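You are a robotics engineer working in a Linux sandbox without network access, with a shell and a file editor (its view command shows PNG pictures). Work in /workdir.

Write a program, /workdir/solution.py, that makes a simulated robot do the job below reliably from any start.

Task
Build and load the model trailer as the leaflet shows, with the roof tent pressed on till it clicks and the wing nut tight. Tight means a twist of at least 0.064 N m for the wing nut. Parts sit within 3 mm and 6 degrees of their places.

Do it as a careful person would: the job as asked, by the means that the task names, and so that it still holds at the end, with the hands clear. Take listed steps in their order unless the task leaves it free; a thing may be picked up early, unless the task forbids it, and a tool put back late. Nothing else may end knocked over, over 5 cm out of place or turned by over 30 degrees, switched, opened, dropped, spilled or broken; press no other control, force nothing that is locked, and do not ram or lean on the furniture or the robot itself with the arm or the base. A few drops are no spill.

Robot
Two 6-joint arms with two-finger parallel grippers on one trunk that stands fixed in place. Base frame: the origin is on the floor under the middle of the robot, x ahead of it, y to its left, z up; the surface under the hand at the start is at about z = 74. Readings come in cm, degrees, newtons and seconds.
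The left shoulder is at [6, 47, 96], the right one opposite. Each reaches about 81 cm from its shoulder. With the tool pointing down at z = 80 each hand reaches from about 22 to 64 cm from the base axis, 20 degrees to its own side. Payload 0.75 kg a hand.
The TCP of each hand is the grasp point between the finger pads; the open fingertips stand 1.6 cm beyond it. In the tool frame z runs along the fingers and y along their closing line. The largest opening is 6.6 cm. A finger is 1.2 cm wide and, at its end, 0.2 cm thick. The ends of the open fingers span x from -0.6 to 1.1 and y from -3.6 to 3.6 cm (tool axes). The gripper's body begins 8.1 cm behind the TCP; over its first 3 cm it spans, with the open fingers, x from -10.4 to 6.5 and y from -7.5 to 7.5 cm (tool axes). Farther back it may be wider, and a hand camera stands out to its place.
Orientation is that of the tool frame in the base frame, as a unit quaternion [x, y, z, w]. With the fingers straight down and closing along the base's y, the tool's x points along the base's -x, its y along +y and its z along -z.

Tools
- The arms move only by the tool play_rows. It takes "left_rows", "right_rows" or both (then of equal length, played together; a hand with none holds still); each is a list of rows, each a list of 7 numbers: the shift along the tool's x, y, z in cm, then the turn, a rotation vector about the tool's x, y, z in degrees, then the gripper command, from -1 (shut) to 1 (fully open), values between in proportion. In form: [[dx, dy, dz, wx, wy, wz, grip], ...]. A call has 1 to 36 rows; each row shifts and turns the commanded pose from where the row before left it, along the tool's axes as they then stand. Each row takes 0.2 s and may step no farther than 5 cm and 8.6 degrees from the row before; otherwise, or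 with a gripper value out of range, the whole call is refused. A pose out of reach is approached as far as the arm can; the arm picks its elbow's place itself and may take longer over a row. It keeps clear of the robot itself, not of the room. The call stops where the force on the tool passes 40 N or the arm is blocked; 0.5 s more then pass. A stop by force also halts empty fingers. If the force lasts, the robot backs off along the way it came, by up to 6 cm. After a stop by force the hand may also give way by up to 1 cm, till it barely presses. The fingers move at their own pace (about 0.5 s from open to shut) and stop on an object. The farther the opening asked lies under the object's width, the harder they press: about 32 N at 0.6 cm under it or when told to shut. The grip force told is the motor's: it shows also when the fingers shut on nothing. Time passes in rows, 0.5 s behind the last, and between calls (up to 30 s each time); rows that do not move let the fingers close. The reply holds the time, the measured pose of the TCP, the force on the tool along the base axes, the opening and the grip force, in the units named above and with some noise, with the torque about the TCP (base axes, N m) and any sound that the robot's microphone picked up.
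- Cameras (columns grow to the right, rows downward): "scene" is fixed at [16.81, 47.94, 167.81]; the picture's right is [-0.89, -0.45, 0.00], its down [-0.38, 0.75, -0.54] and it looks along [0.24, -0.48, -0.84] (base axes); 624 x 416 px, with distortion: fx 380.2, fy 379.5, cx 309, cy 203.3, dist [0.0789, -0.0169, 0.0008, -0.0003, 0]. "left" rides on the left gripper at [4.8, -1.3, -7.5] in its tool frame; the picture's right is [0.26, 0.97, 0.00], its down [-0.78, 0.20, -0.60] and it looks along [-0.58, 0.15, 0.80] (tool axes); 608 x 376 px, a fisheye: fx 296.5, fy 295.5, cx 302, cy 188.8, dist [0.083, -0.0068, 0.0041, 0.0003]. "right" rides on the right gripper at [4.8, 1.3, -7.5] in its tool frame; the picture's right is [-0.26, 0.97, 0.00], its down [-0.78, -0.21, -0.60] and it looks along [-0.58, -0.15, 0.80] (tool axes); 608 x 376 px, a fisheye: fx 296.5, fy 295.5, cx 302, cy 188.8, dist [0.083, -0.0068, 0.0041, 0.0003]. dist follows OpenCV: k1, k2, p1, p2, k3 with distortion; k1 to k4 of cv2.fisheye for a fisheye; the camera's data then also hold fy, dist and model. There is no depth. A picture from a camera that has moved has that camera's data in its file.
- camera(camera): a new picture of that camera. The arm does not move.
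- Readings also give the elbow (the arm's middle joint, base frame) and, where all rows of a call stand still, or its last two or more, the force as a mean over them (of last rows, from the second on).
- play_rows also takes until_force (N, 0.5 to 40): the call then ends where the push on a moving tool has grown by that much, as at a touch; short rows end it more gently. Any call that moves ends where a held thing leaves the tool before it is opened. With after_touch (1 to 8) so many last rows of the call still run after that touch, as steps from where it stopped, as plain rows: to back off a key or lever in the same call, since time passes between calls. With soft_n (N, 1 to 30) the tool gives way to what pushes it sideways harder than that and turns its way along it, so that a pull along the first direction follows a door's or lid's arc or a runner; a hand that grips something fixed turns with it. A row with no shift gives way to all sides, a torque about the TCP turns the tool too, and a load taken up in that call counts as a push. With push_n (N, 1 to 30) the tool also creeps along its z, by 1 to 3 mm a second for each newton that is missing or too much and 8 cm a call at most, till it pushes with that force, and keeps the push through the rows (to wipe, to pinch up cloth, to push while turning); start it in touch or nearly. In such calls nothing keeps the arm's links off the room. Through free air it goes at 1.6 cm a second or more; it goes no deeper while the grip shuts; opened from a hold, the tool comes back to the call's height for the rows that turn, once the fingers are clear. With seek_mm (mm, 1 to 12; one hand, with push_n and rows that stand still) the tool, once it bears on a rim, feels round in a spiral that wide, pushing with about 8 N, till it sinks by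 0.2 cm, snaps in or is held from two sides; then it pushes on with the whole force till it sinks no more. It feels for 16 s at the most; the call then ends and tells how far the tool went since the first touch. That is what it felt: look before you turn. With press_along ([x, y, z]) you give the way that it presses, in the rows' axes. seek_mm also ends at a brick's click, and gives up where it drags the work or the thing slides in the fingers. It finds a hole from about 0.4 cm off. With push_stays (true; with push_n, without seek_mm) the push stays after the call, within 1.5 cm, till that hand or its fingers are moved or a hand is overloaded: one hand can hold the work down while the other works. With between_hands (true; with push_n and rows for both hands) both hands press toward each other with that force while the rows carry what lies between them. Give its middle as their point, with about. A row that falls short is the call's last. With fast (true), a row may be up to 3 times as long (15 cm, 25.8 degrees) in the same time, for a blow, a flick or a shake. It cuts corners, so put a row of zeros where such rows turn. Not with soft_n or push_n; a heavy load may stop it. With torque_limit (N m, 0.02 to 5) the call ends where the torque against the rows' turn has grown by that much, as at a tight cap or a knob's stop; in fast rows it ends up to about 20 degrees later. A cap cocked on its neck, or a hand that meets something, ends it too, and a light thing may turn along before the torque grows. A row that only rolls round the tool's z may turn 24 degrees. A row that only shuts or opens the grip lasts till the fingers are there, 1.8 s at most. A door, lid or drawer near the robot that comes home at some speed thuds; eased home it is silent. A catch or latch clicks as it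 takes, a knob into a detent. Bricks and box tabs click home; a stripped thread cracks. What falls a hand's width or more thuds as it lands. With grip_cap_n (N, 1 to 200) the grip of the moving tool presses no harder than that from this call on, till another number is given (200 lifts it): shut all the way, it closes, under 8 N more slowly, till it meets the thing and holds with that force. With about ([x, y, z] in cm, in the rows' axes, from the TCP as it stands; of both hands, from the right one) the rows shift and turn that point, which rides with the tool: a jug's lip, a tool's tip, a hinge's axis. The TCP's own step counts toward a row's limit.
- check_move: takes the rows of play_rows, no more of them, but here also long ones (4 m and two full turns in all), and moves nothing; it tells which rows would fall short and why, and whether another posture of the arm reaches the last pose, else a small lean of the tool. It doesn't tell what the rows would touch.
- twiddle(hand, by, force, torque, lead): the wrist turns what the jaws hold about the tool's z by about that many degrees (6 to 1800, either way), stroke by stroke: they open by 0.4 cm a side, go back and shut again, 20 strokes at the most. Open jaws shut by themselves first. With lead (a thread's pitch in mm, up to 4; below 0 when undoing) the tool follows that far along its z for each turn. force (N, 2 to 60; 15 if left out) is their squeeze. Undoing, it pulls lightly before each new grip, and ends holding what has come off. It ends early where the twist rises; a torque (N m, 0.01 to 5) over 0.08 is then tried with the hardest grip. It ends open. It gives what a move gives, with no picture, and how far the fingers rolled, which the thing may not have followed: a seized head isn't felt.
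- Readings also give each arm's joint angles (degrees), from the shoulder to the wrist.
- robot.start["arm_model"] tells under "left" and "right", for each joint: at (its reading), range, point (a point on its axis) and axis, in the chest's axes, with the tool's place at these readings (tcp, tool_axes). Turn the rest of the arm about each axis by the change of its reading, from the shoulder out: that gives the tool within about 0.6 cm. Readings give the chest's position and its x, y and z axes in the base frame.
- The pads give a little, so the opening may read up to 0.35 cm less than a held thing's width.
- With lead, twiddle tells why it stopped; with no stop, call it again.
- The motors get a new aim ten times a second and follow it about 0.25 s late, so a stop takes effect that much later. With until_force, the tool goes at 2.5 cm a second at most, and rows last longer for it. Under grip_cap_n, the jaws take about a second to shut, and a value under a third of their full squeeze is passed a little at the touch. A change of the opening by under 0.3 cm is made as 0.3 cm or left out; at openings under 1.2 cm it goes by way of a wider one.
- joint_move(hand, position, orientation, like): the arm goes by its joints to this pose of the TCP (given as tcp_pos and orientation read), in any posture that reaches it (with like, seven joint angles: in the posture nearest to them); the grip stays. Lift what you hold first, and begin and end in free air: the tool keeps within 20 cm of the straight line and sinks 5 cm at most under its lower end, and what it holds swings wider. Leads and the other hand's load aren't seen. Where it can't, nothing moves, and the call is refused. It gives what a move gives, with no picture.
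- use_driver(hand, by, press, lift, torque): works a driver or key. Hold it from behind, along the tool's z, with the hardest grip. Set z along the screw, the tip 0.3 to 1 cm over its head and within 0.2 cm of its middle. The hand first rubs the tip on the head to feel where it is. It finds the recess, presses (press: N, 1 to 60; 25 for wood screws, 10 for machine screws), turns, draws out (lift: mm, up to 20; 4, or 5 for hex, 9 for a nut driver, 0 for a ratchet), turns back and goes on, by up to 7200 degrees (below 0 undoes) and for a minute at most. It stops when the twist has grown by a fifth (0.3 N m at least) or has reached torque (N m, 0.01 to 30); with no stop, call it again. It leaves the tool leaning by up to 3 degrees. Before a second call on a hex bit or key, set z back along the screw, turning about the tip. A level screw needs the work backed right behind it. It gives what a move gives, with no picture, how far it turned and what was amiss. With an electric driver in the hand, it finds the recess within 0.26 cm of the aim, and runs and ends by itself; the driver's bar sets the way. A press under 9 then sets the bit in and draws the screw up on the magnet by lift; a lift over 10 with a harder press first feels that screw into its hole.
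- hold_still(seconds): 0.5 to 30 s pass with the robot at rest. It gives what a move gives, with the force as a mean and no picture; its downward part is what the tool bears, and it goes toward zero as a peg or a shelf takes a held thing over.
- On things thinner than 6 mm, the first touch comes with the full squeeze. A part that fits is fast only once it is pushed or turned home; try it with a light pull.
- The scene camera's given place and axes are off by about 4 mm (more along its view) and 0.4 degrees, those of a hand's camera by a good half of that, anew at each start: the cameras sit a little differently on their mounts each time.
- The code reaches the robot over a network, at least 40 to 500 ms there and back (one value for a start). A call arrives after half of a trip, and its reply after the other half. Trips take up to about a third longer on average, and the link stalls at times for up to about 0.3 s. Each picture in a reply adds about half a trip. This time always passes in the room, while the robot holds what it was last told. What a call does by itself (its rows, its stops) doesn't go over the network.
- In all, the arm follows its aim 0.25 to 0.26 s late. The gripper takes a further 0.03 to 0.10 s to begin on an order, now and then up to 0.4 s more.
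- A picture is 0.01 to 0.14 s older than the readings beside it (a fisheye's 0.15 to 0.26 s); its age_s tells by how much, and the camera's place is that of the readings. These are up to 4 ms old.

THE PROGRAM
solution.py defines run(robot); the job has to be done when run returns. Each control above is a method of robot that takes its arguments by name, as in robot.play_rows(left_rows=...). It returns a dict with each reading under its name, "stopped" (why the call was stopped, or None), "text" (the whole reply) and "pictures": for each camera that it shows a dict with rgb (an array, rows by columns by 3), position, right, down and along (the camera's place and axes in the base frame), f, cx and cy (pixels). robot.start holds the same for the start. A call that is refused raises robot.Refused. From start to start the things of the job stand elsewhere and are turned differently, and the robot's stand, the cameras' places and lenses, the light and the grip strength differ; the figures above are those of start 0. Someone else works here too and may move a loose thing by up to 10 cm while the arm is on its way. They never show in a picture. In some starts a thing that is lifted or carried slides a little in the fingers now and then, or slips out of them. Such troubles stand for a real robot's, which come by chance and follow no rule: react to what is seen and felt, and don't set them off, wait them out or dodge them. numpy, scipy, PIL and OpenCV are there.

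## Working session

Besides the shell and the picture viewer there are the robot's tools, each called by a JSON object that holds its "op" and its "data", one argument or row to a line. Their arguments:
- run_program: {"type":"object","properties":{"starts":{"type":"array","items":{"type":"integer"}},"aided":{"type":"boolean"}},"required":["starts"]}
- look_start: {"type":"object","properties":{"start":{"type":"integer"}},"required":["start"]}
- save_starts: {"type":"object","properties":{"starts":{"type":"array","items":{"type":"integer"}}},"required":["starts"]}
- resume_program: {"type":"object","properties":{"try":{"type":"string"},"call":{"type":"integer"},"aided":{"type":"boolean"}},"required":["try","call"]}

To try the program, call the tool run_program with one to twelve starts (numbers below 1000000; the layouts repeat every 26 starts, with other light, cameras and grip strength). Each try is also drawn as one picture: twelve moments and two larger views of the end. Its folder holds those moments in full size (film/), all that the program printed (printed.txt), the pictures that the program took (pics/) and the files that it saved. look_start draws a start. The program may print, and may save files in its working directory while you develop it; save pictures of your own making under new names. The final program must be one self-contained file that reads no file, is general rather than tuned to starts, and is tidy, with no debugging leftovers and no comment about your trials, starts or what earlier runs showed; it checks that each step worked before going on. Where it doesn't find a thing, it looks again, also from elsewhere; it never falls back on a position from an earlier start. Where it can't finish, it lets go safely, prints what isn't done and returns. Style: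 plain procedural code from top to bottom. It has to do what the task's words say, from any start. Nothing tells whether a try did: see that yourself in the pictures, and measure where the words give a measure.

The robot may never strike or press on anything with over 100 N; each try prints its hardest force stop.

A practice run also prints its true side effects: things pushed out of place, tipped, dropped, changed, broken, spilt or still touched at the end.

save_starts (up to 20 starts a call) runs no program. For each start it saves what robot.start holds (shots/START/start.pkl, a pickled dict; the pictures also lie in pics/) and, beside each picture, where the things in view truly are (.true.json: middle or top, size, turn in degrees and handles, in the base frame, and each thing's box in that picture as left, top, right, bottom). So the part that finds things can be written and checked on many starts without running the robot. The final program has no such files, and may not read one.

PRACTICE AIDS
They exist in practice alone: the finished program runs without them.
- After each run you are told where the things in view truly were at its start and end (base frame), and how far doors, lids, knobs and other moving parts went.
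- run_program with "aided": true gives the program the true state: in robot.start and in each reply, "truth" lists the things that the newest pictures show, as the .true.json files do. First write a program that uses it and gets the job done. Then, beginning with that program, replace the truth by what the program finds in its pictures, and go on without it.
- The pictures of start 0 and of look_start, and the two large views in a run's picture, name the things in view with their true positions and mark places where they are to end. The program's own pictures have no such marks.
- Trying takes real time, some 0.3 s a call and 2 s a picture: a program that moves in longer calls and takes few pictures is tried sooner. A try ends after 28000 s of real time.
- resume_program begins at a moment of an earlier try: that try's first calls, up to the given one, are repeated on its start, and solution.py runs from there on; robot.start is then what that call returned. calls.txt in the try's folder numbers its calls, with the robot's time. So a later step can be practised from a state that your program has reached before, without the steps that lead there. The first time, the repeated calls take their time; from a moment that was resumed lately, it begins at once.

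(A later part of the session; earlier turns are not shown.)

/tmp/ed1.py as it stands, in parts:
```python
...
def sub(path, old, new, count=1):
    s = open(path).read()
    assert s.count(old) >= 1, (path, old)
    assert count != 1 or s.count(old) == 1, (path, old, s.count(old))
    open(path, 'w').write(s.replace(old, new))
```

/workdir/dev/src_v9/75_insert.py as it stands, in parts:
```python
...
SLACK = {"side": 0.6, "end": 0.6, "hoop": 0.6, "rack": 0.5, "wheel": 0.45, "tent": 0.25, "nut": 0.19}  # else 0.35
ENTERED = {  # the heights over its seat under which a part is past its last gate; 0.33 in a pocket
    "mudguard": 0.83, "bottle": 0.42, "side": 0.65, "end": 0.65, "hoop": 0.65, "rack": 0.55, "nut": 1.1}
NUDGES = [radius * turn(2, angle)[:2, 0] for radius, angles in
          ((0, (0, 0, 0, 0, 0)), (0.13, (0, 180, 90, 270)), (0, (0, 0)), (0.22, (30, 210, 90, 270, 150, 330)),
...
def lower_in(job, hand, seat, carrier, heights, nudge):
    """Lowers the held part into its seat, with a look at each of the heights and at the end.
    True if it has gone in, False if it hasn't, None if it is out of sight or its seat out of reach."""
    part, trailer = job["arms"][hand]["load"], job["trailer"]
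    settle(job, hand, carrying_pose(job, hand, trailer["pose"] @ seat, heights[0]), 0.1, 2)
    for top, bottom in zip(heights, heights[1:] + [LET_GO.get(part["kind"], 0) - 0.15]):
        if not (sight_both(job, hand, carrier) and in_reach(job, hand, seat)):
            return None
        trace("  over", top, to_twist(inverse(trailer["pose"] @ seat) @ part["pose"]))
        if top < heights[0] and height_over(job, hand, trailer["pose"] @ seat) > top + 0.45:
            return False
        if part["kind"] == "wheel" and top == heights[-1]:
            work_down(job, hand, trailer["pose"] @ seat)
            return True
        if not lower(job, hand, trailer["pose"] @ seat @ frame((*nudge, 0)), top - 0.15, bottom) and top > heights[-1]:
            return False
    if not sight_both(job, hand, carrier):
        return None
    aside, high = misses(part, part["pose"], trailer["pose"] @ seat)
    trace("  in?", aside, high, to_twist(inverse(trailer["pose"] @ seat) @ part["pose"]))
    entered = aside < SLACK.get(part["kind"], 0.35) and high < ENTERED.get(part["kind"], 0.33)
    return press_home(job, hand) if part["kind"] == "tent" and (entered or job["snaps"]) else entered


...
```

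```bash
cd /workdir; cat src/45_space.py; grep -h "in?" runs/03[012]*/trace.txt | wc -l; for r in runs/03[012]_*; do awk '/CHECKPOINT 17 /,/CHECKPOINT 18 /' $r/trace.txt | grep -E "in\?|MISSED|INSERT F" | cut -c1-90 | sed "s|^|$(basename $r) |"; done
```

```text
# ---------------------------------------------------------------------------------------------
# Free space: a map of how high things stand, against which the hand and its load are checked.
# ---------------------------------------------------------------------------------------------
CELL, MAP_CORNER, MAP_SIZE = 0.1, np.array([10, -75]), (900, 1500)
MARGINS = (0.1, 0.3, 0.6, 1.2, 2.0)
TRUNK = [block(10, 17.5, -75, 75, 70, 85)] + [block(10, 19.3, s * 39, s * 57, 70, 88) for s in SIDES]


def skin(solids, spacing):
    """Points spread over the surfaces of convex solids."""
    points = []
    for corners in solids:
        for a, b, c in corners[ConvexHull(corners).simplices]:
            n = int(max(np.linalg.norm([b - a, c - a, c - b], axis=1)) / spacing * 1.5) + 1
            i, j = np.nonzero(np.add.outer(np.arange(n + 1), np.arange(n + 1)) <= n)
            points.append(a + np.outer(i, b - a) / n + np.outer(j, c - a) / n)
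    points = np.concatenate([*solids, *points])
    return points[np.unique(np.round(points / spacing), axis=0, return_index=True)[1]]


def gripper_model():
    """The fingers and the housing as shapes, and surface points of a finger and of the gripper's body."""
    finger = finger_solids(1)
    tip, root = skin([np.concatenate(finger)], 0.25), skin(finger, 0.6)
    body = [block(-2.2, 2.2, -7.5, 7.5, -10.2, -7.0), block(3.6, 6.5, -3.6, 3.6, -11, -6.8),
            block(-10.4, 6.5, -3.2, 3.2, -15, -9.6), block(-3.5, 3.5, -3.5, 3.5, -24, -9.6)]
    return {"fingers": {side: make_shape(finger_solids(side)) for side in SIDES}, "housing": make_shape(body, spacing=5),
            "finger": np.vstack([tip[tip[:, 2] > -2], root[root[:, 2] < -2]]), "body": skin(body, 1.2)}


def height_map(job, without=(), bottoms=(0, np.inf)):
    """For each of the margins, the height of the things when they are grown by that margin.
    Only solids count whose bottoms lie between the given heights."""
    heights = np.full(MAP_SIZE, job["board"]["pose"][2, 3] - BOARD_THICK, np.float32)
    solids = [carry(thing["pose"], solid) for thing in job["things"] for solid in thing["shape"]["solids"]
              if thing["pose"] is not None and thing["name"] not in without]
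    solids = [solid for solid in TRUNK + solids if bottoms[0] < solid[:, 2].min() < bottoms[1]]
    for solid in sorted(solids, key=lambda solid: solid[:, 2].max()):
        cells = np.round((solid[:, 1::-1] - MAP_CORNER[::-1]) / CELL).astype(np.int32)
        cv2.fillConvexPoly(heights, cv2.convexHull(cells), float(solid[:, 2].max()))
    grown, kernels = [], [cv2.getStructuringElement(kind, (3, 3)) for kind in (cv2.MORPH_CROSS, cv2.MORPH_RECT)]
    for step in range(1, round(MARGINS[-1] / CELL) + 1):
        heights = cv2.dilate(heights, kernels[step % 2])
        if round(step * CELL, 2) in MARGINS:
            grown.append(heights + step * CELL)
    return grown


def heights_over(heights, points):
    cells = np.clip(np.round((points[:, :2] - MAP_CORNER) / CELL).astype(int), 0, np.array(MAP_SIZE) - 1)
    return points[:, 2] - heights[cells[:, 0], cells[:, 1]]


def headroom(heights, points):
    """How far the lowest of the points lies above a height map."""
    return heights_over(heights, points).min()


def finger_points(job, *openings):
    finger = job["gripper"]["finger"]
    return np.vstack([(finger + (0, opening / 2, 0)) * (1, side, 1) for side in SIDES for opening in openings])


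def clearance(job, space, pose, fingers):
    """0 if the hand at this pose would touch something, up to 3 with ample room."""
    fingers, body = carry(pose, fingers), carry(pose, job["gripper"]["body"])
    level = 0
    while level < 3 and headroom(space[level], fingers) > 0 and headroom(space[level + 2], body) > 0:
        level += 1
    return level


def limb_points(job, hand, joints):
    """Points on an arm from its elbow to its fingertips."""
    tool = arm_pose(hand, joints)
    forearm = np.linspace(backed(tool, HAND_LENGTH)[:3, 3], elbow_pose(hand, joints)[:3, 3], 8)
    gripper = np.vstack([job["gripper"]["body"][::3], finger_points(job, WIDE_OPEN)[::9]])
    return np.vstack([carry(tool, gripper), *(forearm[:, None] + 5 * unit(slab(1, 1, -1, 1)))])


def within_reach(hand, pose, reach=59.5):
    """The pose, drawn level toward the shoulder as far as the arm needs it."""
    wrist = pose[:3, 3] - HAND_LENGTH * pose[:3, 2] - SHOULDERS[hand]
    allowed = np.sqrt(max(reach**2 - wrist[2] ** 2, 1)) / np.hypot(wrist[0], wrist[1])
    return frame((*wrist[:2] * min(0, allowed - 1), 0)) @ pose


def travel_path(job, hand, goal):
    """Joint angles of the lowest way to a pose that keeps well above everything: up, across, down."""
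    arm, start = job["arms"][hand], tool_pose(job, hand)
    load = arm["load"]
    heights = height_map(job, [load["name"]] if load else [])[-1]
    points = [finger_points(job, arm["width"], arm["opening"])[::5], job["gripper"]["body"][::2]]
    points = np.vstack(points + ([carry(arm["hold"], load["skin"])] if load else []))
    ends = []
    for pose in (start, goal):
        rise = max(0.0, -headroom(heights, carry(pose, points)) + 0.3)
        ends.append(within_reach(hand, raised(pose, rise)) if rise else pose)
    for level in min(end[2, 3] for end in ends) + np.arange(0, 30, 2.0):
        up, over = (within_reach(hand, raised(end, level - end[2, 3])) if level > end[2, 3] else end for end in ends)
        across = swing_path(hand, arm_joints(hand, up), arm_joints(hand, over))
        if all(headroom(heights, carry(arm_pose(hand, joints), points)) > -0.3 for joints in across):
            break
    corners = [(start, ends[0]), (ends[0], up), None, (over, ends[1]), (ends[1], goal)]
    return [joints for pair in corners if pair is None or gap(*pair)[0] > 0.05
            for joints in (line_path(hand, *pair) if pair else across)]


def travel(job, hand, goal):
    """Takes a hand to a pose, after the other one has made way."""
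    if not job["arms"][other_hand(hand)]["parked"]:
        park(job, other_hand(hand))
    job["arms"][hand]["parked"] = False
    return follow(job, hand, travel_path(job, hand, goal))


def pointing(yaw, lean=0.0, toward=0.0):
    """The tool pointing down, then leaning toward a bearing. At yaw 0 its camera faces away from the robot."""
    return turn(2, toward) @ turn(1, -lean) @ turn(2, yaw - toward) @ turn(1, 180)


def park(job, hand):
    side = 1 if hand == "left" else -1
    job["arms"][hand]["parked"] = True
    return follow(job, hand, travel_path(job, hand, frame((32, 42 * side, 100)) @ pointing(0)))


1092
030_start158 [1042]   in? 0.02 0.50 [-0.01 -0.01  0.5  -1.96 -0.46 -0.14]
030_start159 [812]   in? 0.13 0.77 [ 0.07 -0.11  0.77  1.33 -0.04  0.02]
030_start160 [1187]   in? 0.04 0.54 [-0.02  0.03  0.54  1.35 -0.94  0.82]
030_start163 [841]   in? 0.22 0.69 [-0.11  0.19  0.69 -0.12  0.36  0.42]
030_start164 [874]   in? 0.12 0.58 [-0.02  0.12  0.58 -0.16  0.38  0.96]
030_start165 [967]   in? 0.07 0.62 [ 0.   -0.07  0.62 -0.9  -0.04 -0.19]
030_start166 [996]   in? 0.05 0.57 [ 0.04 -0.04  0.57 -2.47 -0.77  0.18]
030_start167 [961]   in? 0.03 0.50 [-0.01 -0.03  0.5  -1.24  0.54  0.42]
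030_start168 [1196]   in? 0.02 0.46 [-0.01  0.01  0.46 -0.36  0.41 -0.15]
030_start169 [936]   in? 0.04 0.52 [ 0.04 -0.01  0.52 -0.29  0.43 -0.18]
031_start170 [1022]   in? 0.10 0.52 [-0.08 -0.06  0.52 -1.15 -0.89  0.52]
031_start172 [1321]   in? 0.35 1.53 [-0.16  0.3   1.53 -3.15  2.63 -0.34]
031_start172 [1321]   MISSED nut 1 False
031_start172 [1333]   in? 0.21 0.77 [-0.2   0.05  0.77 -0.59  0.98 -0.16]
031_start172 [1333]   MISSED nut 1 False
031_start172 [1344]   in? 0.04 0.50 [ 0.02 -0.02  0.5   0.25  1.27  0.05]
031_start173 [1034]   in? 0.14 0.97 [-0.09  0.11  0.97  1.05 -0.59  0.  ]
031_start173 [1034]   MISSED nut 1 False
031_start173 [1050]   in? 0.21 1.09 [ 0.09  0.19  1.09  4.98 -0.67 -1.24]
031_start173 [1050]   MISSED nut 1 False
031_start173 [1062]   in? 0.22 0.65 [-0.21  0.04  0.65 11.71  1.25 -2.53]
031_start173 [1062]   MISSED nut 1 False
031_start173 [1067]   MISSED nut 1 None
031_start173 [1075]   MISSED nut 1 None
031_start173 [1077] INSERT FAILED
031_start174 [1240]   in? 0.03 0.56 [-0.   -0.03  0.56 -1.98 -0.23  0.93]
031_start176 [1010]   in? 0.03 0.38 [ 0.   -0.03  0.38  0.81 -0.18  0.26]
031_start177 [981]   in? 0.06 0.51 [-0.06 -0.    0.51 -1.8  -0.71  0.01]
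031_start178 [1166]   in? 0.13 0.75 [ 0.06 -0.12  0.75 -0.72  0.04 -0.43]
031_start178 [1166]   MISSED nut 1 False
031_start178 [1179]   in? 0.01 0.50 [-0.   -0.01  0.5  -0.58 -0.64  0.01]
031_start179 [1099]   in? 0.17 0.72 [ 0.01  0.16  0.72 -2.34 -0.13  0.28]
031_start179 [1099]   MISSED nut 1 False
031_start179 [1111]   in? 0.23 0.75 [-0.17 -0.16  0.75  0.05 -0.04  0.65]
031_start179 [1111]   MISSED nut 1 False
031_start179 [1131]   in? 0.02 0.44 [-0.02 -0.    0.44  0.51  0.48 -0.46]
031_start180 [956]   in? 0.02 0.44 [ 0.   -0.02  0.44 -1.29  0.04 -0.19]
031_start181 [1282]   in? 0.03 0.53 [ 0.02 -0.03  0.53 -2.11 -0.62 -0.08]
032_start182 [1032]   in? 0.04 0.50 [ 0.04  0.    0.5   0.82 -0.5  -0.48]
032_start183 [1016]   in? 0.05 0.59 [ 0.   -0.05  0.59 -0.58  0.    0.22]
032_start184 [1083]   in? 0.04 0.51 [ 0.04 -0.01  0.51 -1.48  0.46  0.01]
032_start185 [1039]   in? 0.05 0.49 [-0.05 -0.    0.49 -0.27 -0.29  0.24]
032_start186 [1190]   in? 0.05 0.58 [-0.03  0.04  0.58  0.92 -0.41  0.2 ]
032_start187 [1465]   in? 0.21 0.57 [-0.19  0.05  0.57 -1.97 -1.22  0.58]
032_start187 [1465] INSERT FAILED
032_start188 [1280]   in? 0.05 0.51 [ 0.04 -0.02  0.51 -1.47  0.43 -0.02]
032_start189 [1067]   in? 0.11 0.68 [ 0.   -0.11  0.68  0.86 -0.3  -0.03]
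032_start190 [1029]   in? 0.06 0.54 [-0.06  0.02  0.54  1.9  -0.44 -0.07]
032_start191 [1212]   in? 0.06 0.56 [ 0.04 -0.04  0.56 -1.41 -0.86 -0.3 ]
032_start192 [1116]   in? 0.05 0.60 [ 0.01 -0.05  0.6  -1.09 -0.48  0.02]
032_start193 [1060]   in? 0.06 0.56 [-0.01 -0.06  0.56 -0.92  0.62  0.31]
```

```bash
cd /workdir; grep -c "INSERT FAILED" runs/03[012]_*/trace.txt | grep -v ":0"; grep -c "TOO FAR" runs/0[23]*/trace.txt | grep -v ":0"; grep -E "stand|DRAW|drawn|CHECKPOINT" runs/032_start187/trace.txt | cut -c1-200 | head -50
```

```text
runs/030_start162/trace.txt:4
runs/031_start171/trace.txt:10
runs/031_start173/trace.txt:1
runs/031_start175/trace.txt:8
runs/032_start187/trace.txt:2
runs/031_start173/trace.txt:2
runs/031_start175/trace.txt:4
[36] CHECKPOINT 0 time 86.70 real 240.42
[36] stand (-5.2, -1, -10) 15.88 29.95
[36] DRAW 5.30 10.00 [ 4.96  1.85  0.    0.    0.   10.  ] [-8.9   3.3  -1.28] 20.00 [12.] [3.28]
[48]   drawn [ 0.26 -0.37  0.08 -0.64 -0.52 -0.44] 1.39 [13.4, 10.9, -2.7]
[54] DRAW 0.43 0.55 [ 0.36 -0.23 -0.   -0.    0.11  0.55] [-8.83  3.3  -1.23] 15.00 [12.] [8.89]
[130] CHECKPOINT 1 time 277.70 real 455.27
[130] stand (-6, -2, 0) 10.21 13.58
[130] DRAW 1.31 9.98 [ 1.09  0.72  0.    0.    0.   -9.98] [-8.83  3.3  -1.23] 15.00 [1.01 1.12 0.42 0.09 0.99 0.46 0.45 0.75 0.09] [1.   0.55 0.2  0.05 0.86 0.37 0.24 0.99 0.02]
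[140]   drawn [-0.04 -0.32  0.    0.02  0.07 -0.38] 1.36 [-5.2, -7.7, -1.3]
[146] DRAW 0.27 0.19 [ 0.02 -0.27  0.   -0.03  0.5  -0.19] [-8.68  3.3  -1.13] 5.00 [1.   0.57 0.21 0.05 0.94 0.44 0.29 1.06 0.03] [1.   0.55 0.2  0.05 0.86 0.37 0.24 0.99 0.02]
[225] CHECKPOINT 2 time 465.20 real 669.74
[297] CHECKPOINT 3 time 601.40 real 808.52
[369] CHECKPOINT 4 time 734.20 real 949.97
[420] CHECKPOINT 5 time 840.30 real 1049.26
[455] CHECKPOINT 6 time 903.50 real 1112.44
[540] CHECKPOINT 7 time 1034.10 real 1263.00
[769] CHECKPOINT 8 time 1371.80 real 1794.08
[811] CHECKPOINT 9 time 1446.10 real 1888.56
[860] CHECKPOINT 10 time 1527.20 real 1989.60
[860] stand (-6.4, -2, 10) 8.25 13.21
[860] DRAW 0.56 9.93 [ 0.4  -0.4   0.    0.    0.   -9.93] [-5.6  -7.1   2.86] 0.00 [8.15 0.27 0.93 0.03] [1.76 0.3  0.56 0.05]
[871]   drawn [-0.2   0.51 -0.05  0.16  0.62  0.68] 0.61 [-12.3, -4.4, 3.7]
[877] DRAW 0.74 7.56 [ 0.68 -0.29 -0.04  0.08 -0.06 -7.56] [-5.6   2.19  2.91] 10.00 [8.01 0.32 0.84 0.05] [1.76 0.34 0.56 0.05]
[887]   drawn [-0.1  -0.3   0.04  0.17 -0.19  1.7 ] 0.51 [14.8, 10.0, -0.9]
[893] DRAW 0.56 0.96 [-0.2  -0.53 -0.   -0.43 -0.15 -0.96] [-5.6  -0.5   2.82] 5.00 [7.65 0.33 0.56 0.05] [7.65 0.34 0.56 0.05]
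[964] CHECKPOINT 11 time 1703.60 real 2228.89
[1051] CHECKPOINT 12 time 1847.60 real 2442.04
[1152] CHECKPOINT 13 time 2015.80 real 2704.33
[1236] CHECKPOINT 14 time 2161.60 real 2944.59
[1236] stand (-6.4, -3, -20) 2.94 13.36
[1236] DRAW 0.59 29.19 [-0.36  0.47  0.    0.    0.   29.19] [-5.6   6.68  2.93] 20.00 [ 0.32  0.12  0.99 12.  ] [0.3  0.05 0.45 0.38]
[1246]   drawn [-0.46  0.22  0.07 -0.48 -0.48 -0.01] 0.68 [2.7, 2.3, 10.2]
[1252] DRAW 1.55 9.92 [ 0.6   1.43  0.   -0.48 -0.33  9.92] [-5.6  -6.89  2.91] 10.00 [ 0.34  0.11  0.73 12.  ] [0.3  0.05 0.45 0.38]
[1264]   drawn [ 0.27 -0.67  0.18  0.29 -0.66 -3.85] 0.51 [14.6, 9.8, -2.8]
[1270] DRAW 0.24 1.34 [ 0.12 -0.2  -0.04  0.04 -0.54 -1.34] [-5.6  -0.5   2.82] 5.00 [0.32 0.05 0.46 0.44] [0.3  0.05 0.45 0.38]
[1328] CHECKPOINT 15 time 2323.00 real 3189.77
[1386] CHECKPOINT 16 time 2433.70 real 3317.51
[1418] CHECKPOINT 17 time 2484.20 real 3388.78
```

```bash
cd /workdir; grep -H "REFOUND" runs/0[23]*/trace.txt | cut -c1-160; cat src/55_find.py
```

```text
runs/024_start119/trace.txt:[1051] REFOUND TRAILER [-0.14  1.18  0.1   1.4   0.1  10.82]
runs/025_start138/trace.txt:[238] REFOUND TRAILER [-1.02 -0.17 -0.03  0.44 -0.46  5.29]
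runs/026_start145/trace.txt:[1070] REFOUND TRAILER [-0.08  0.06  0.09  0.91 -0.37 -0.04]
runs/031_start175/trace.txt:[614] REFOUND TRAILER [-1.16 -0.26  0.16 -1.34  0.1   5.45]
# ---------------------------------------------------------------------------------------------
# Finding things.
# ---------------------------------------------------------------------------------------------
FOUND, SURELY_FOUND, GRID = 0.4, 0.7, 0.3
ROUND = ("bottle", "wheel")
GREY, GREEN = ((0, 0), (0.05, -0.12)), ((-0.04, -0.25), (-0.02, -0.6))
TINTS = {  # the palest and the fullest look of each part's colour, as log(red / green) and log(blue / green)
    "tank": ((-0.2, 0.17), (-0.65, 0.48)), "can": ((0.35, -0.04), (1.2, -0.2)), "chest": ((0.18, -0.7), (0.32, -1.8)),
    "bottle": ((0.42, -0.65), (0.75, -1.35)), "mudguard": GREEN, "side": GREEN, "end": GREEN,
    "cooler": ((0, 0), (0.08, -0.17)), "wheel": GREY, "rack": GREY, "hoop": ((0, 0), (0.2, -0.35)),
    "tent": ((0.08, -0.25), (0.25, -0.7)), "nut": ((0.12, -0.4), (0.5, -1.2))}
LIGHTNESS = {"cooler": (0.15, 9), "wheel": (-9, -0.8), "rack": (-9, -0.8), "nut": (-1.1, 9)}
ON_SIDE, ON_END, UPSIDE_DOWN = turn(0, 90), turn(1, 90), turn(0, 180)
OTHER_RESTS = {"tank": (ON_SIDE, ON_END), "cooler": (ON_SIDE, ON_END, UPSIDE_DOWN), "chest": (ON_SIDE, ON_END),
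               "can": (ON_SIDE, ON_END), "bottle": (ON_SIDE,), "mudguard": (ON_SIDE, UPSIDE_DOWN), "side": (ON_SIDE,),
               "end": (ON_SIDE,), "hoop": (ON_SIDE,), "rack": (), "wheel": (ON_SIDE,), "tent": (ON_SIDE, UPSIDE_DOWN),
               "nut": (ON_SIDE, UPSIDE_DOWN)}


def colours_of(view):
    """For each pixel log(red / green), log(blue / green), and its lightness against the usual one."""
    if "colours" not in view:
        logs = np.log(cv2.blur(view["lens"]["rgb"], (3, 3)) + np.float32(6))
        usual = np.percentile(logs[::4, ::4, 1], 70)
        view["colours"] = np.dstack([logs[..., ::2] - logs[..., 1:2], logs[..., 1] - usual]).astype(np.float32)
    return view["colours"]


def suits(colours, kind):
    """How well colours suit a kind of part, washed out by glare or not."""
    chroma, (pale, full) = colours[..., :2], np.array(TINTS[kind], np.float32)
    share = np.clip((chroma - pale) @ (full - pale) / ((full - pale) @ (full - pale)), 0, 1)
    tint = np.exp(-((chroma - pale - share[..., None] * (full - pale)) ** 2).sum(-1) / (2 * 0.08**2))
    if kind == "nut":
        tint = np.maximum(tint, np.clip(8 * colours[..., 2] - 1.5, 0, 1))
    dark, light = LIGHTNESS.get(kind, (-9, 9))
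    return tint * np.clip(1 - 3.5 * np.maximum(dark - colours[..., 2], colours[..., 2] - light), 0.1, 1)


def surface_pixels(view, thing, pose, others):
    """Pixels that the thing would fill."""
    points = thing["skin"][np.random.default_rng(0).permutation(len(thing["skin"]))[:60]]
    points = carry(pose, 0.9 * points + 0.1 * points.mean(0))
    pixels = to_pixels(view["lens"], carry(inverse(view["camera"]), points))
    return pixels[in_picture(view, pixels) & ~hidden(points, view["camera"][:3, 3], [*view["hand"], *others])]


def rough_poses(view, thing, guesses, radius, keep, others=()):
    """Slides each guess over the table, up to radius each way, and gives those that best meet the picture."""
    found, tint = [], suits(colours_of(view), thing["kind"]) if thing["kind"] in TINTS else None
    for guess in guesses:
        index = visible_edges(view, thing["shape"], guess, others)
        if len(index) < 12:
            continue
        index = index[np.random.default_rng(0).permutation(len(index))[:200]]
        pixels, normals, weights, motion = project_edges(view, thing["shape"], guess, index)
        motion = motion[:, :, :3] @ guess[:2, :3].T
        width = np.clip(np.ptp(pixels, axis=0).max() / 24, 1.2, 3)
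        steps = np.arange(-radius, radius + 1e-6, max(radius / 14, 0.85 * width / np.abs(motion).max((1, 2)).mean()))
        shifts = np.stack(np.meshgrid(steps, steps), -1).reshape(-1, 2)
        scores = nearness(view, pixels, normals, motion, shifts, width) @ weights / (weights.sum() + 3)
        if tint is not None:
            at = (surface_pixels(view, thing, guess, others) + (shifts @ motion.mean(0).T)[:, None]).astype(int)
            scores *= 0.2 + tint.take(at[..., 1] * tint.shape[1] + at[..., 0], mode="clip").sum(1) / (at.shape[1] + 1)
        found.append((scores.max(), frame((*shifts[scores.argmax()], 0)) @ guess))
    best = []
    for score, pose in sorted(found, key=lambda entry: -entry[0]):
        if len(best) < keep and all(np.dot(gap(pose, other), (1, 0.07)) > 1 for _, other in best):
            best.append((score, pose))
    return best


def on_trailer(job):
    return [thing for thing in job["things"] if thing["seat"] is not None]


def move_trailer(job, pose):
    for thing in on_trailer(job):
        thing["pose"] = pose @ thing["seat"]


def loaded_trailer(job):
    return joined([(thing["shape"], thing["seat"]) for thing in on_trailer(job)])


def find_large(view, shape, middle, reach, angle, others):
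    """The best fit of a large level shape within so far and such an angle of a pose, or None."""
    steps, yaws = range(-reach, reach + 1, 5), range(-angle, angle + 1, 4)
    guesses = [frame((x, y, 0)) @ middle @ turn(2, yaw) for x, y, yaw in product(steps, steps, yaws)]
    fits = [fit_pose(view, shape, pose, wrist_doubt(view, pose, 0.6, 2.5) + spread(1, 1, 0.1, 0.1, 0.1, 3), others)
            for _, pose in rough_poses(view, {"kind": None, "shape": shape}, guesses, 3.5, 3, others)]
    trace("  large", [(round(fit["match"], 2), round(fit["count"])) for fit in fits])
    fits = [fit for fit in fits if fit["match"] > 0.55 and fit["count"] > 150]
    return max(fits, key=lambda fit: fit["match"], default=None)


def ground_height(job, points):
    """The height of the board or table under each point."""
    board = job["board"]["pose"]
    on_board = (np.abs(carry(inverse(board), points)[..., :2]) < BOARD_HALF).all(-1)
    return board[2, 3] - BOARD_THICK * ~on_board


def rested(job, thing, pose):
    """The pose, raised or lowered until the thing touches the board or table."""
    points = carry(pose, thing["skin"])
    return raised(pose, (ground_height(job, points) - points[:, 2]).max())


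def laid_on(heights, thing, pose):
    """The pose, raised or lowered until the thing touches a height map."""
    return raised(pose, -headroom(heights, carry(pose, thing["skin"])) - MARGINS[0])


def tipped(heights, thing, pose):
    """The pose in which a thing comes to lie on a height map when it is let go in this one."""
    middle, random = thing["skin"].mean(0), np.random.default_rng(0)
    arms = np.linalg.norm(np.cross(np.eye(3)[:, None], thing["skin"] - middle), axis=2).max(1)
    for _ in range(10):
        turns = [np.eye(4)] + [from_twist(np.r_[0, 0, 0, random.normal(size=3) * 6 / arms * (np.abs(pose[2, :3]) < 0.8)])
                               for _ in range(40)]
        pose = min((laid_on(heights, thing, pose @ frame(middle) @ turned @ frame(-middle)) for turned in turns),
                   key=lambda pose: carry(pose, middle)[2])
    return pose


def rest_guesses(job, thing, spot, rest):
    """Ways in which a thing may lie at a spot on one of its sides, also leaning on the board's edge."""
    middle, size = thing["skin"].mean(0), np.ptp(thing["skin"], axis=0).max()
    board = job["board"]["pose"]
    local = carry(inverse(board), (*spot, 0))[:2]
    beyond = np.abs(local) - BOARD_HALF
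    outward = yaw_of(board) + (90 * np.sign(local[1]) if beyond[1] > beyond[0] else 180 * (local[0] < 0))
    tilts = (0, min(18, 70 / size)) if -1.5 < beyond.max() < size / 2 + 1.5 else (0,)
    upright = rest[2, 2] > 0.9
    span = 1 if upright and thing["kind"] in ROUND else 180 if abs(rest[2, 2]) > 0.9 and thing["kind"] != "rack" else 360
    return [rested(job, thing, flat(*spot, 0, outward) @ turn(1, tilt) @ turn(2, yaw) @ rest @ frame(-middle))
            for tilt in tilts for yaw in np.arange(0, span, np.clip(90 / size, 6, 20))]


def table_grid():
    """Points over the board and the table round it, about as high as the middles of loose parts."""
    x, y = np.meshgrid(np.arange(-22.5, 34, GRID), np.arange(-54, 54, GRID), indexing="ij")
    return np.stack([x, y, np.full(x.shape, 0.4)], -1)


def grid_edges(view, grid, pixels):
    """How strong an edge shows at each cell's pixel. On the board's rim only edges that cross it count."""
    gx, gy = view["gx"] / view["floor"], view["gy"] / view["floor"]
    tensor = np.dstack([(gx * gx).sum(2), 2 * (gx * gy).sum(2), (gy * gy).sum(2)])
    tensor = cv2.blur(tensor / np.maximum(40, tensor[..., :1] + tensor[..., 2:]), (3, 3))
    xx, xy, yy = cv2.remap(tensor, pixels, None, cv2.INTER_LINEAR).transpose(2, 0, 1)
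    edges, beyond = xx + yy, np.abs(grid[..., :2]) - BOARD_HALF
    for axis in (0, 1):
        x, y = unit(np.gradient(pixels, axis=axis)).transpose(2, 0, 1)
        on_rim = (np.abs(beyond[..., 1 - axis]) < 0.8) & (beyond[..., axis] < 0.8)
        edges = np.where(on_rim, xx * x * x + xy * x * y + yy * y * y, edges)
    return np.clip(1.1 * edges - 0.1, 0, 1).astype(np.float32)


def from_above(job, view):
    """A view's colours and edges on the table's grid, and how well it shows each cell."""
    if "above" not in view:
        grid, back = table_grid(), inverse(view["camera"])
        free = np.ones(view["gx"].shape[:2], np.uint8)
        for shape, pose, _ in view["hand"]:
            for solid in shape["solids"]:
                local = carry(back @ pose, (solid[:, None] + solid[::2]).reshape(-1, 3) / 2)
                cv2.fillConvexPoly(free, cv2.convexHull(to_pixels(view["lens"], local).astype(np.int32)), 0)
        local = carry(back @ job["board"]["pose"], grid)
        pixels, ranges = to_pixels(view["lens"], local).astype(np.float32), np.linalg.norm(local, axis=2)
        steep = (view["camera"][2, 3] - job["board"]["pose"][2, 3]) / ranges
        free = cv2.remap(cv2.erode(free, np.ones((9, 9), np.uint8)), pixels, None, cv2.INTER_NEAREST)
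        view["above"] = (cv2.remap(colours_of(view), pixels, None, cv2.INTER_LINEAR), grid_edges(view, grid, pixels),
                         (free * (local[..., 2] > 1) * steep**3 * 30 / np.maximum(ranges, 20)).astype(np.float32))
    return view["above"]


def spot_scores(job, thing, views):
    """For each cell of the grid, how much the views show of the thing's colour with edges that nothing known explains."""
    grid, back = table_grid(), inverse(job["board"]["pose"])
    solids = [carry(back @ pose, solid) for shape, pose, _ in blockers(job, thing) for solid in shape["solids"]]
    total, weight = 0, 0.3
    for view in views:
        colours, edges, share = from_above(job, view)
        eye, free = carry(back, view["camera"][:3, 3]), np.ones(share.shape, np.uint8)
        for solid in solids[1:]:
            cast = eye + (solid - eye) * (eye[2] - grid[0, 0, 2]) / np.maximum(eye[2] - solid[:, 2:], 2)
            cv2.fillConvexPoly(free, cv2.convexHull(((cast - grid[0, 0])[:, 1::-1] / GRID).astype(np.int32)), 0)
        free = cv2.erode(free, np.ones((5, 5), np.uint8)) * (share > 0)
        evidence = suits(colours, thing["kind"]) * np.minimum(1, 4 * cv2.blur(edges * free, (7, 7)))
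        total, weight = total + share * free * evidence, weight + share * free
    size = np.ptp(thing["skin"], axis=0).max()
    scores = cv2.GaussianBlur((total / weight).astype(np.float32), (0, 0), min(1.4, 0.25 * size) / GRID)
    length = int(3 * size / GRID)
    return scores - np.maximum(cv2.blur(scores, (length, 1)), cv2.blur(scores, (1, length)))


def likely_spots(job, thing, views):
    """The best spots for a thing. The nut, being much like wood in colour, gets more of them."""
    scores, grid, spots = spot_scores(job, thing, views), carry(job["board"]["pose"], table_grid()), []
    least, count = max(0.015, 0.15 * scores.max()), 12 if thing["kind"] == "nut" else 3
    while len(spots) < count and scores.max() > least:
        spots.append(grid[np.unravel_index(scores.argmax(), scores.shape)])
        scores[np.linalg.norm(grid - spots[-1], axis=2) < 3] = 0
    return spots


def agree(job, thing, pose, doubt, views):
    """Fits a pose to several views in turn. Gives a score of how well they bear it out, and the pose."""
    hits, edges, tints, others = 0, 6, [0.5], blockers(job, thing)
    for view in views:
        slack = wrist_doubt(view, pose, 0.1, 0.25)
        fit = fit_pose(view, thing["shape"], pose, doubt + slack, others)
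        if fit["count"] == 0:
            continue
        hits, edges = hits + fit["count"] / (1 + 0.015 * fit["strayed"] ** 2), edges + fit["edges"]
        at = surface_pixels(view, thing, fit["pose"], others).astype(int)
        tints += list(suits(colours_of(view)[at[:, 1], at[:, 0]], thing["kind"]))
        info = np.linalg.inv(np.linalg.inv(fit["info"] / 4 + 1e-4 * np.eye(6)) + slack)
        doubt = np.linalg.inv(np.linalg.inv(doubt) + info)
        pose = pose @ from_twist(doubt @ info @ to_twist(inverse(pose) @ fit["pose"]))
        if hits < 0.4 * (edges - 6):
            break
    return hits / edges * min(1, 0.6 + np.mean(tints)), pose


def best_views(job, thing, point, views, count):
    """The views that show the space round a point best."""
    cloud = point + 1.5 * unit(np.random.default_rng(0).normal(size=(30, 3))) * (1, 1, 0.2)
    scores = []
    for view in views:
        local = carry(inverse(view["camera"]), cloud)
        shown = in_picture(view, to_pixels(view["lens"], local), 8) & (local[:, 2] > 1)
        shown &= ~hidden(cloud, view["camera"][:3, 3], view["hand"] + blockers(job, thing))
        distance = np.linalg.norm(local[0])
        scores.append(shown.mean() ** 2 * 30 / max(18, distance) * (view["camera"][2, 3] - point[2]) / distance)
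    return [views[k] for k in np.argsort(scores)[::-1][:count] if scores[k] > 0.2]


def doubt_about(thing, pose, shift, angle):
    """The doubt about a thing that rests somewhere, given for shifts along the table and turns on it."""
    middle = frame(carry(pose, thing["skin"].mean(0)))
    return spinless(thing, seen_from(pose, middle, spread(shift, shift, 0.6 * shift, 0.7 * angle, 0.7 * angle, angle)))


def spinless(thing, doubt):
    """The doubt, less any turn of a round thing about its own axis."""
    keep = np.diag([1, 1, 1, 1, 1, 0.01 if thing["kind"] in ROUND else 1])
    return keep @ doubt @ keep


def locate(job, thing, views, spots):
    """Searches the views for a loose thing at some spots. Gives a score and its pose, or None for that."""
    best, others, radius = (FOUND, None), blockers(job, thing), 0.6 + 0.35 * np.ptp(thing["skin"], axis=0).max()
    for rests, count in (([np.eye(4)], len(spots)), (OTHER_RESTS[thing["kind"]], 4)):
        for spot in spots[:count]:
            near = best_views(job, thing, spot, views, 3)
            guesses = [guess for rest in rests for guess in rest_guesses(job, thing, spot[:2], rest)]
            for _, pose in rough_poses(near[0], thing, guesses, radius, 3, others) if near else ():
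                pose = rested(job, thing, pose)
                score, pose = agree(job, thing, pose, doubt_about(thing, pose, 0.35, 7), near)
                score -= 0.2 * max(0, abs(rested(job, thing, pose)[2, 3] - pose[2, 3]) - 0.3) + 0.04 * (1 - pose[2, 2])
                trace("   try", thing["name"], pose[2, :3], len(near), score, to_twist(inverse(job["board"]["pose"]) @ pose))
                best = max(best, (score, pose), key=lambda entry: entry[0])
                if score < 0.3:
                    break
            if best[0] > SURELY_FOUND:
                return best
    return best


def lengthwise(thing, pose):
    """A long thing's edges fit anywhere along them: the poses farther along that are worth a try too."""
    size = np.ptp(thing["skin"], axis=0)
    slides = [side * 0.9 * k for k in range(1, 5) for side in SIDES] if size.max() > 9.5 else []
    return [pose @ frame(slide * np.eye(3)[size.argmax()]) for slide in slides]


def unexplained(job, view, thing):
    """The view, with the edges of the known things left out of account."""
    counted = np.ones_like(view["counted"])
    for known in [known for known in job["things"] if known["pose"] is not None and known is not thing]:
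        shape, seen = known["shape"], inverse(view["camera"]) @ known["pose"]
        index = visible_edges(view, shape, known["pose"], blockers(job, thing, known), -20)
        ends = shape["points"][index, None] + shape["steps"][index, None] * [[-0.5], [0.5]]
        cv2.polylines(counted, np.round(to_pixels(view["lens"], carry(seen, ends))).astype(np.int32), False, 0, 3)
    return {**{key: view[key] for key in view if key != "maps"}, "counted": counted}


def comb(job, thing, views, point):
    """Searches all round a point for a thing that has fallen, also on top of others. Gives a score and its pose."""
    floors = [height_map(job, [thing["name"]], (0, job["board"]["pose"][2, 3] + top))[0] for top in (2, np.inf)]
    views, others, found = [unexplained(job, view, thing) for view in views], blockers(job, thing), []
    for x, y, heights in product(range(-10, 11, 4), range(-10, 11, 4), floors):
        spot = point + (x, y, 0)
        spot[2] -= headroom(heights, spot[None])
        if heights is floors[1] and headroom(floors[0], spot[None]) < 1:
            continue
        guesses = [laid_on(heights, thing, guess) for rest in (np.eye(4), *OTHER_RESTS[thing["kind"]])
                   for guess in rest_guesses(job, thing, spot[:2], rest)]
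        for view in best_views(job, thing, spot, views, 1):
            found += [(*entry, heights) for entry in rough_poses(view, thing, guesses, 2.3, 2, others)]
    found = [(0, *entry[1:]) for entry in sorted(found, key=lambda entry: -entry[0])]
    for count, shift, angle in ((16, 0.5, 6), (6, 0.3, 4), (3, 0.2, 3), (2, 0.2, 3)):
        for _, pose, heights in sorted(found, key=lambda entry: -entry[0])[:count]:
            near, pose = best_views(job, thing, carry(pose, thing["skin"].mean(0)), views, 3), tipped(heights, thing, pose)
            score, pose = agree(job, thing, pose, doubt_about(thing, pose, shift, angle), near)
            afloat = min(gap(pose, other)[0] for other in (laid_on(heights, thing, pose), rested(job, thing, pose)))
            trace("   comb", thing["name"], count, len(near), score, afloat, to_twist(pose))
            found.append((score - 0.2 * max(0, afloat - 0.3), pose, heights))
    return max([(FOUND, None), *(entry[:2] for entry in found)], key=lambda entry: entry[0])


SURVEY = (  # hand, what to look at, a point on it, distance, and the tool's yaw, lean and bearing of lean
    ("right", "trailer", (0, 0, 0), 25, 0, 0, 0), ("right", "trailer", (0, -2, 0), 21, -60, 30, 0),
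    ("right", "board", (-12, -30, 0), 27, -90, 30, 90), ("right", "trailer", (0, -2, 0), 21, 90, 20, 90),
    ("right", "board", (6, -38, 0), 28, 90, 30, -90), ("right", "board", (-8, -42, 0), 27, 120, 30, -60),
    ("right", "trailer", (0, 0, 0), 21, 160, 25, 0),
    ("left", "trailer", (0, 11, 0), 27, -50, 15, -50), ("left", "trailer", (0, 13, 0), 21, -130, 35, -30),
    ("left", "board", (-12, 40, 0), 27, -120, 30, 60), ("left", "board", (-12, 30, 0), 30, -90, 30, 90),
    ("left", "board", (6, 44, 0), 27, -90, 15, 90), ("left", "board", (-12, 22, 0), 30, 0, 15, 180),
    ("left", "trailer", (0, 14, 0), 21, 40, 30, -70), ("left", "board", (0, 22, 0), 30, 90, 30, -90),
    ("left", "board", (18, 38, 0), 27, 130, 30, -50), ("left", "board", (16, 26, 0), 27, 130, 30, -30))
HOLDERS = {"side 1": (-12.5, -10.05, 1.33, 90), "side 2": (-12.5, 10.95, 1.33, 90), "end 1": (-13, -27.55, 1.33, 90),
           "end 2": (-8, -27.55, 1.33, 90), "hoop 1": (-3, -25.54, 1.33, 90), "hoop 2": (1.8, -25.54, 1.33, 90),
           "rack 1": (10.53, -29.05, 1.08, 0)}
SEARCH_ORDER = ("tank", "chest", "can", "bottle", "mudguard", "wheel", "cooler", "tent", "side", "end", "hoop",
                "rack", "nut")


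def sightings_in(job, view, shapes, known, slack):
    """Sightings of the trailer and the board: known ones are fitted near their poses, others searched for."""
    out = []
    for name, shape in shapes.items():
        pose = job[name]["pose"]
        others = [(shapes[other], job[other]["pose"], 0.1) for other in known if other != name]
        if name in known:
            doubt = wrist_doubt(view, pose, slack, 2.3 * slack) + spread(slack, slack, 0.05, 0.1, 0.1, slack)
            fit = fit_pose(view, shape, pose, doubt, others)
        else:
            fit = find_large(view, shape, pose, 5, 6, others) if known or name == "trailer" else None
        trace("  sighting", name, *((fit["match"], fit["count"], fit["strayed"], to_twist(inverse(pose) @ fit["pose"])) if fit else ()))
        if fit and fit["match"] > 0.5 and fit["count"] > 60:
            out.append(sighting(view, name, fit))
    return out


def survey(job):
    """Looks over the table with both hands and calibrates the arms by it. Gives the views, or None."""
    board, trailer = job["board"], job["trailer"]
    board["pose"] = find_board(job["robot"].start["pictures"]["scene"], TABLE_HEIGHT + BOARD_THICK)
    trailer["pose"] = raised(board["pose"], DECK_HEIGHT)
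    stock = [(thing["shape"], flat(*HOLDERS[thing["name"]])) for thing in job["things"] if thing["name"] in HOLDERS]
    shapes = {"trailer": trailer["shape"], "board": joined([(board["shape"], np.eye(4)), *stock])}
    views, sightings = [], []
    for hand, name, point, distance, *bearing in SURVEY:
        pose = look_pose(job, hand, carry(job[name]["pose"], point), distance, *bearing, lowest=TABLE_HEIGHT + 16)
        if pose is None or not travel(job, hand, pose):
            continue
        views.append(take_view(job, hand))
        count = sum(view["by"] == hand and seen == "trailer" for view, seen, _, _ in sightings)
        known = {seen for _, seen, _, _ in sightings} if count else set()
        sightings += sightings_in(job, views[-1], shapes, known, 0.7 / max(1, count))
        calibrate(job, sightings)
        trace("survey", hand, [name for other, name, _, _ in sightings if other is views[-1]], job["arms"][hand]["offsets"], to_twist(board["pose"]), to_twist(inverse(board["pose"]) @ trailer["pose"]))
    if len({(view["by"], seen) for view, seen, _, _ in sightings}) < 4:
        return None
    sightings = [found for view in views for found in sightings_in(job, aim_view(job, view), shapes, shapes, 0.12)]
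    calibrate(job, sightings)
    trace("calibrated", len(sightings), *(arm["offsets"] for arm in job["arms"].values()), to_twist(board["pose"]), to_twist(inverse(board["pose"]) @ trailer["pose"]))
    return [aim_view(job, view) for view in views]


def find_parts(job, views):
    """Checks that the holders hold their parts, and searches the views for all other parts."""
    held = [thing for thing in job["things"] if thing["name"] in HOLDERS]
    for part in held:
        part["pose"] = job["board"]["pose"] @ flat(*HOLDERS[part["name"]])
    for part in held:
        near = best_views(job, part, carry(part["pose"], part["skin"].mean(0)), views, 3)
        poses = [part["pose"] @ turn(2, yaw) for yaw in (0, 180)[:1 + (part["kind"] == "rack")]]
        fits = [agree(job, part, pose, doubt_about(part, pose, 0.15, 1.2), near) for pose in poses]
        score, pose = max(fits, key=lambda fit: fit[0])
        trace("holder", part["name"], score, to_twist(inverse(poses[0]) @ pose))
        part["pose"] = pose if score > FOUND else None
    for kind in SEARCH_ORDER:
        for part in job["things"]:
            if part["kind"] == kind and part["pose"] is None:
                score, part["pose"] = locate(job, part, views, likely_spots(job, part, views))
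                trace("found", part["name"], score, part["pose"] is not None and to_twist(part["pose"]))
```

```bash
cd /workdir; cat > /tmp/e.py <<'EOF'
exec(open('/tmp/ed1.py').read())
sub('src/75_insert.py', '''    entered = aside < SLACK.get(part["kind"], 0.35) and high < ENTERED.get(part["kind"], 0.33)
''', '''    threaded = part["kind"] == "nut" and aside < 0.45 and high < THREAD_TAKES
    entered = threaded or (aside < SLACK.get(part["kind"], 0.35) and high < ENTERED.get(part["kind"], 0.33))
''')
sub('src/75_insert.py', '''NUDGES = [radius''', '''THREAD_TAKES = 0.65  # the height over its seat under which the nut hangs on the stud's thread and mustn't be lifted
NUDGES = [radius''')
EOF
python3 /tmp/e.py; python3 build.py; python3 dev/lint.py; python3 -c "
import ast;ast.parse(open('/workdir/solution.py').read())"; cat build.py; cat dev/tail.py; du -sh runs; df -h /workdir | tail -1
```

```text
2848 lines
unused top ['resumed']
dups ['new_job', 'run']
shadow in visible_edges {'shown'}
shadow in best_views {'shown'}
unused in reach_costs {'row'}
unused in shown {'shape'}
unused in run {None}
UNDEFINED in run {'_Log'}
unused in resumed {None, 'measure_mount'}
UNDEFINED in resumed {'glob'}
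shadow in resumed {'measure_mount', 'run'}
long Counter({120: 27, 125: 7, 150: 6, 135: 3, 145: 2, 140: 1})
[(1339, 136), (1362, 201), (1367, 167), (2456, 161), (2476, 145), (2528, 148), (2613, 285), (2737, 139), (2761, 140), (2768, 152), (2800, 188), (2846, 139)]
"""build.py [final] [extra files...]: joins src/ into solution.py"""
import glob, re, sys
final = 'final' in sys.argv
text = ''.join(open(f).read().rstrip() + '\n\n\n' for f in sorted(glob.glob('/workdir/src/*.py')))
if final:
    text = ''.join(l for l in text.splitlines(True) if not re.match(r'\s*(trace|checkpoint|shown)\(', l)).rstrip() + '\n'
else:
    text += ''.join(open(f).read() + '\n\n' for f in sys.argv[1:]) + open('/workdir/dev/tail.py').read()
compile(text, 'solution.py', 'exec')
open('/workdir/solution.py', 'w').write(text)
print(len(text.splitlines()), 'lines')


# ---- development harness (not part of the final program) ----
import pickle as _pickle, time as _time, traceback as _traceback
np.set_printoptions(suppress=True, linewidth=220, precision=2)
_state = {"calls": 0, "t0": _time.time(), "robot": 0.0}


_trace_file = open("trace.txt", "a")


def trace(*items):
    print(f"[{_state['calls']}]", *(f"{x:.2f}" if isinstance(x, (float, np.floating)) else x for x in items), flush=True, file=_trace_file)


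def _slim(reply):
    out = dict(reply)
    out["pictures"] = {k: {a: b for a, b in p.items() if a != "rgb"} for k, p in (reply.get("pictures") or {}).items()}
    return out


class _Log:
    def __init__(self, robot):
        self.robot, self.start, self.Refused = robot, robot.start, robot.Refused
        self.file = open("log.pkl", "wb")
        _pickle.dump(("start", {}, _slim(robot.start)), self.file)

    def __getattr__(self, name):
        def call(**arguments):
            t = _time.time()
            reply = getattr(self.robot, name)(**arguments)
            _state["robot"] += _time.time() - t
            _state["calls"] += 1
            _pickle.dump((name, arguments, {**_slim(reply), "real": _time.time() - t}), self.file)
            self.file.flush()
            if reply["stopped"] or "out of reach" in reply["text"] or "ound" in reply["text"].replace("round", ""):
                trace("NOTE", name, [line for line in reply["text"].split("\n") if not line.startswith(("left", "right", "chest", "time"))])
            return reply
        return call


def shown(view, shape, fit, label):
    with open("fits.pkl", "ab") as f:
        _pickle.dump({"call": _state["calls"], "label": label, "by": view["by"], "camera": view["camera"], "tool": view["tool"], "width": view["width"],
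                      "pose": fit["pose"], "match": fit["match"], "count": fit["count"],
                      "things": {t["name"]: (t["pose"], t["seat"]) for t in _state["job"]["things"]}}, f)


_new_job = new_job


def new_job(robot):
    _state["job"] = _new_job(robot)
    return _state["job"]


def checkpoint(job, label):
    kept = {k: v for k, v in job.items() if k not in ("robot", "gripper", "things", "board", "trailer", "reply", "lenses")}
    kept["arms"] = {h: {**a, "load": a["load"] and a["load"]["name"]} for h, a in job["arms"].items()}
    kept["poses"] = {t["name"]: (t["pose"], t["seat"]) for t in job["things"]}
    kept["label"] = label
    with open(f"ck_{_state['calls']}.pkl", "wb") as f:
        _pickle.dump(kept, f)
    trace("CHECKPOINT", label, "time", job["reply"]["time"], "real", _time.time() - _state["t0"])


_run = run


def run(robot):
    print("began", _time.strftime("%H:%M:%S"))
    try:
        _run(_Log(robot))
    except Exception:
        print(_traceback.format_exc()[-400:]); trace(_traceback.format_exc())
    print("ended", _time.strftime("%H:%M:%S"), "calls", _state["calls"], "real", round(_time.time() - _state["t0"]), "in robot", round(_state["robot"]), "cpu", round(_time.process_time()))


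def resumed(robot, run, call):
    """the job as it stood after this call of an earlier try"""
    import glob
    d = "/workdir/runs/" + run
    log = []
    with open(d + "/log.pkl", "rb") as f:
        while True:
            try: log.append(_pickle.load(f))
            except EOFError: break
    n = max(k for k in (int(p.split("_")[-1][:-4]) for p in glob.glob(d + "/ck_*.pkl")) if k <= call)
    kept = _pickle.load(open(f"{d}/ck_{n}.pkl", "rb"))
    global measure_mount
    measure_mount, start = lambda *a: None, robot.start
    robot.start = {**log[0][2]}
    job = new_job(robot)
    robot.start = start
    for p in job["lenses"].values():
        p["rgb"] = np.zeros((376, 608, 3), np.uint8)
    poses = kept.pop("poses")
    job.update(kept)
    for t in job["things"]:
        t["pose"], t["seat"] = poses[t["name"]]
    for a in job["arms"].values():
        a["load"] = a["load"] and next(t for t in job["things"] if t["name"] == a["load"])
    for name, k, reply in log[1:call + 1]:
        if name != "camera":
            job["reply"] = reply
    for name, k, reply in log[n + 1:call + 1]:
        if name != "camera":
            for h in HANDS:
                for row in k.get(h + "_rows", []):
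                    job["arms"][h]["aim"] = job["arms"][h]["aim"] @ from_twist(np.array(row[:6]))
                    job["arms"][h]["opening"] = 3.3 * (row[6] + 1)
            note_reply(job, reply)
    if call > n:
        with open(d + "/fits.pkl", "rb") as f:
            while True:
                try: fit = _pickle.load(f)
                except EOFError: break
                if n < fit["call"] <= call:
                    for t in job["things"]:
                        t["pose"], t["seat"] = fit["things"][t["name"]]
                        if fit["label"] == "load " + t["name"]:
                            job["arms"][fit["by"]].update(load=t, hold=inverse(fit["tool"]) @ fit["pose"], held=fit["width"], parked=False)
                    job["arms"][fit["by"]]["parked"] = False
    return job
8.3G	runs
/dev/vda        252G   11G   71G  14% /
```

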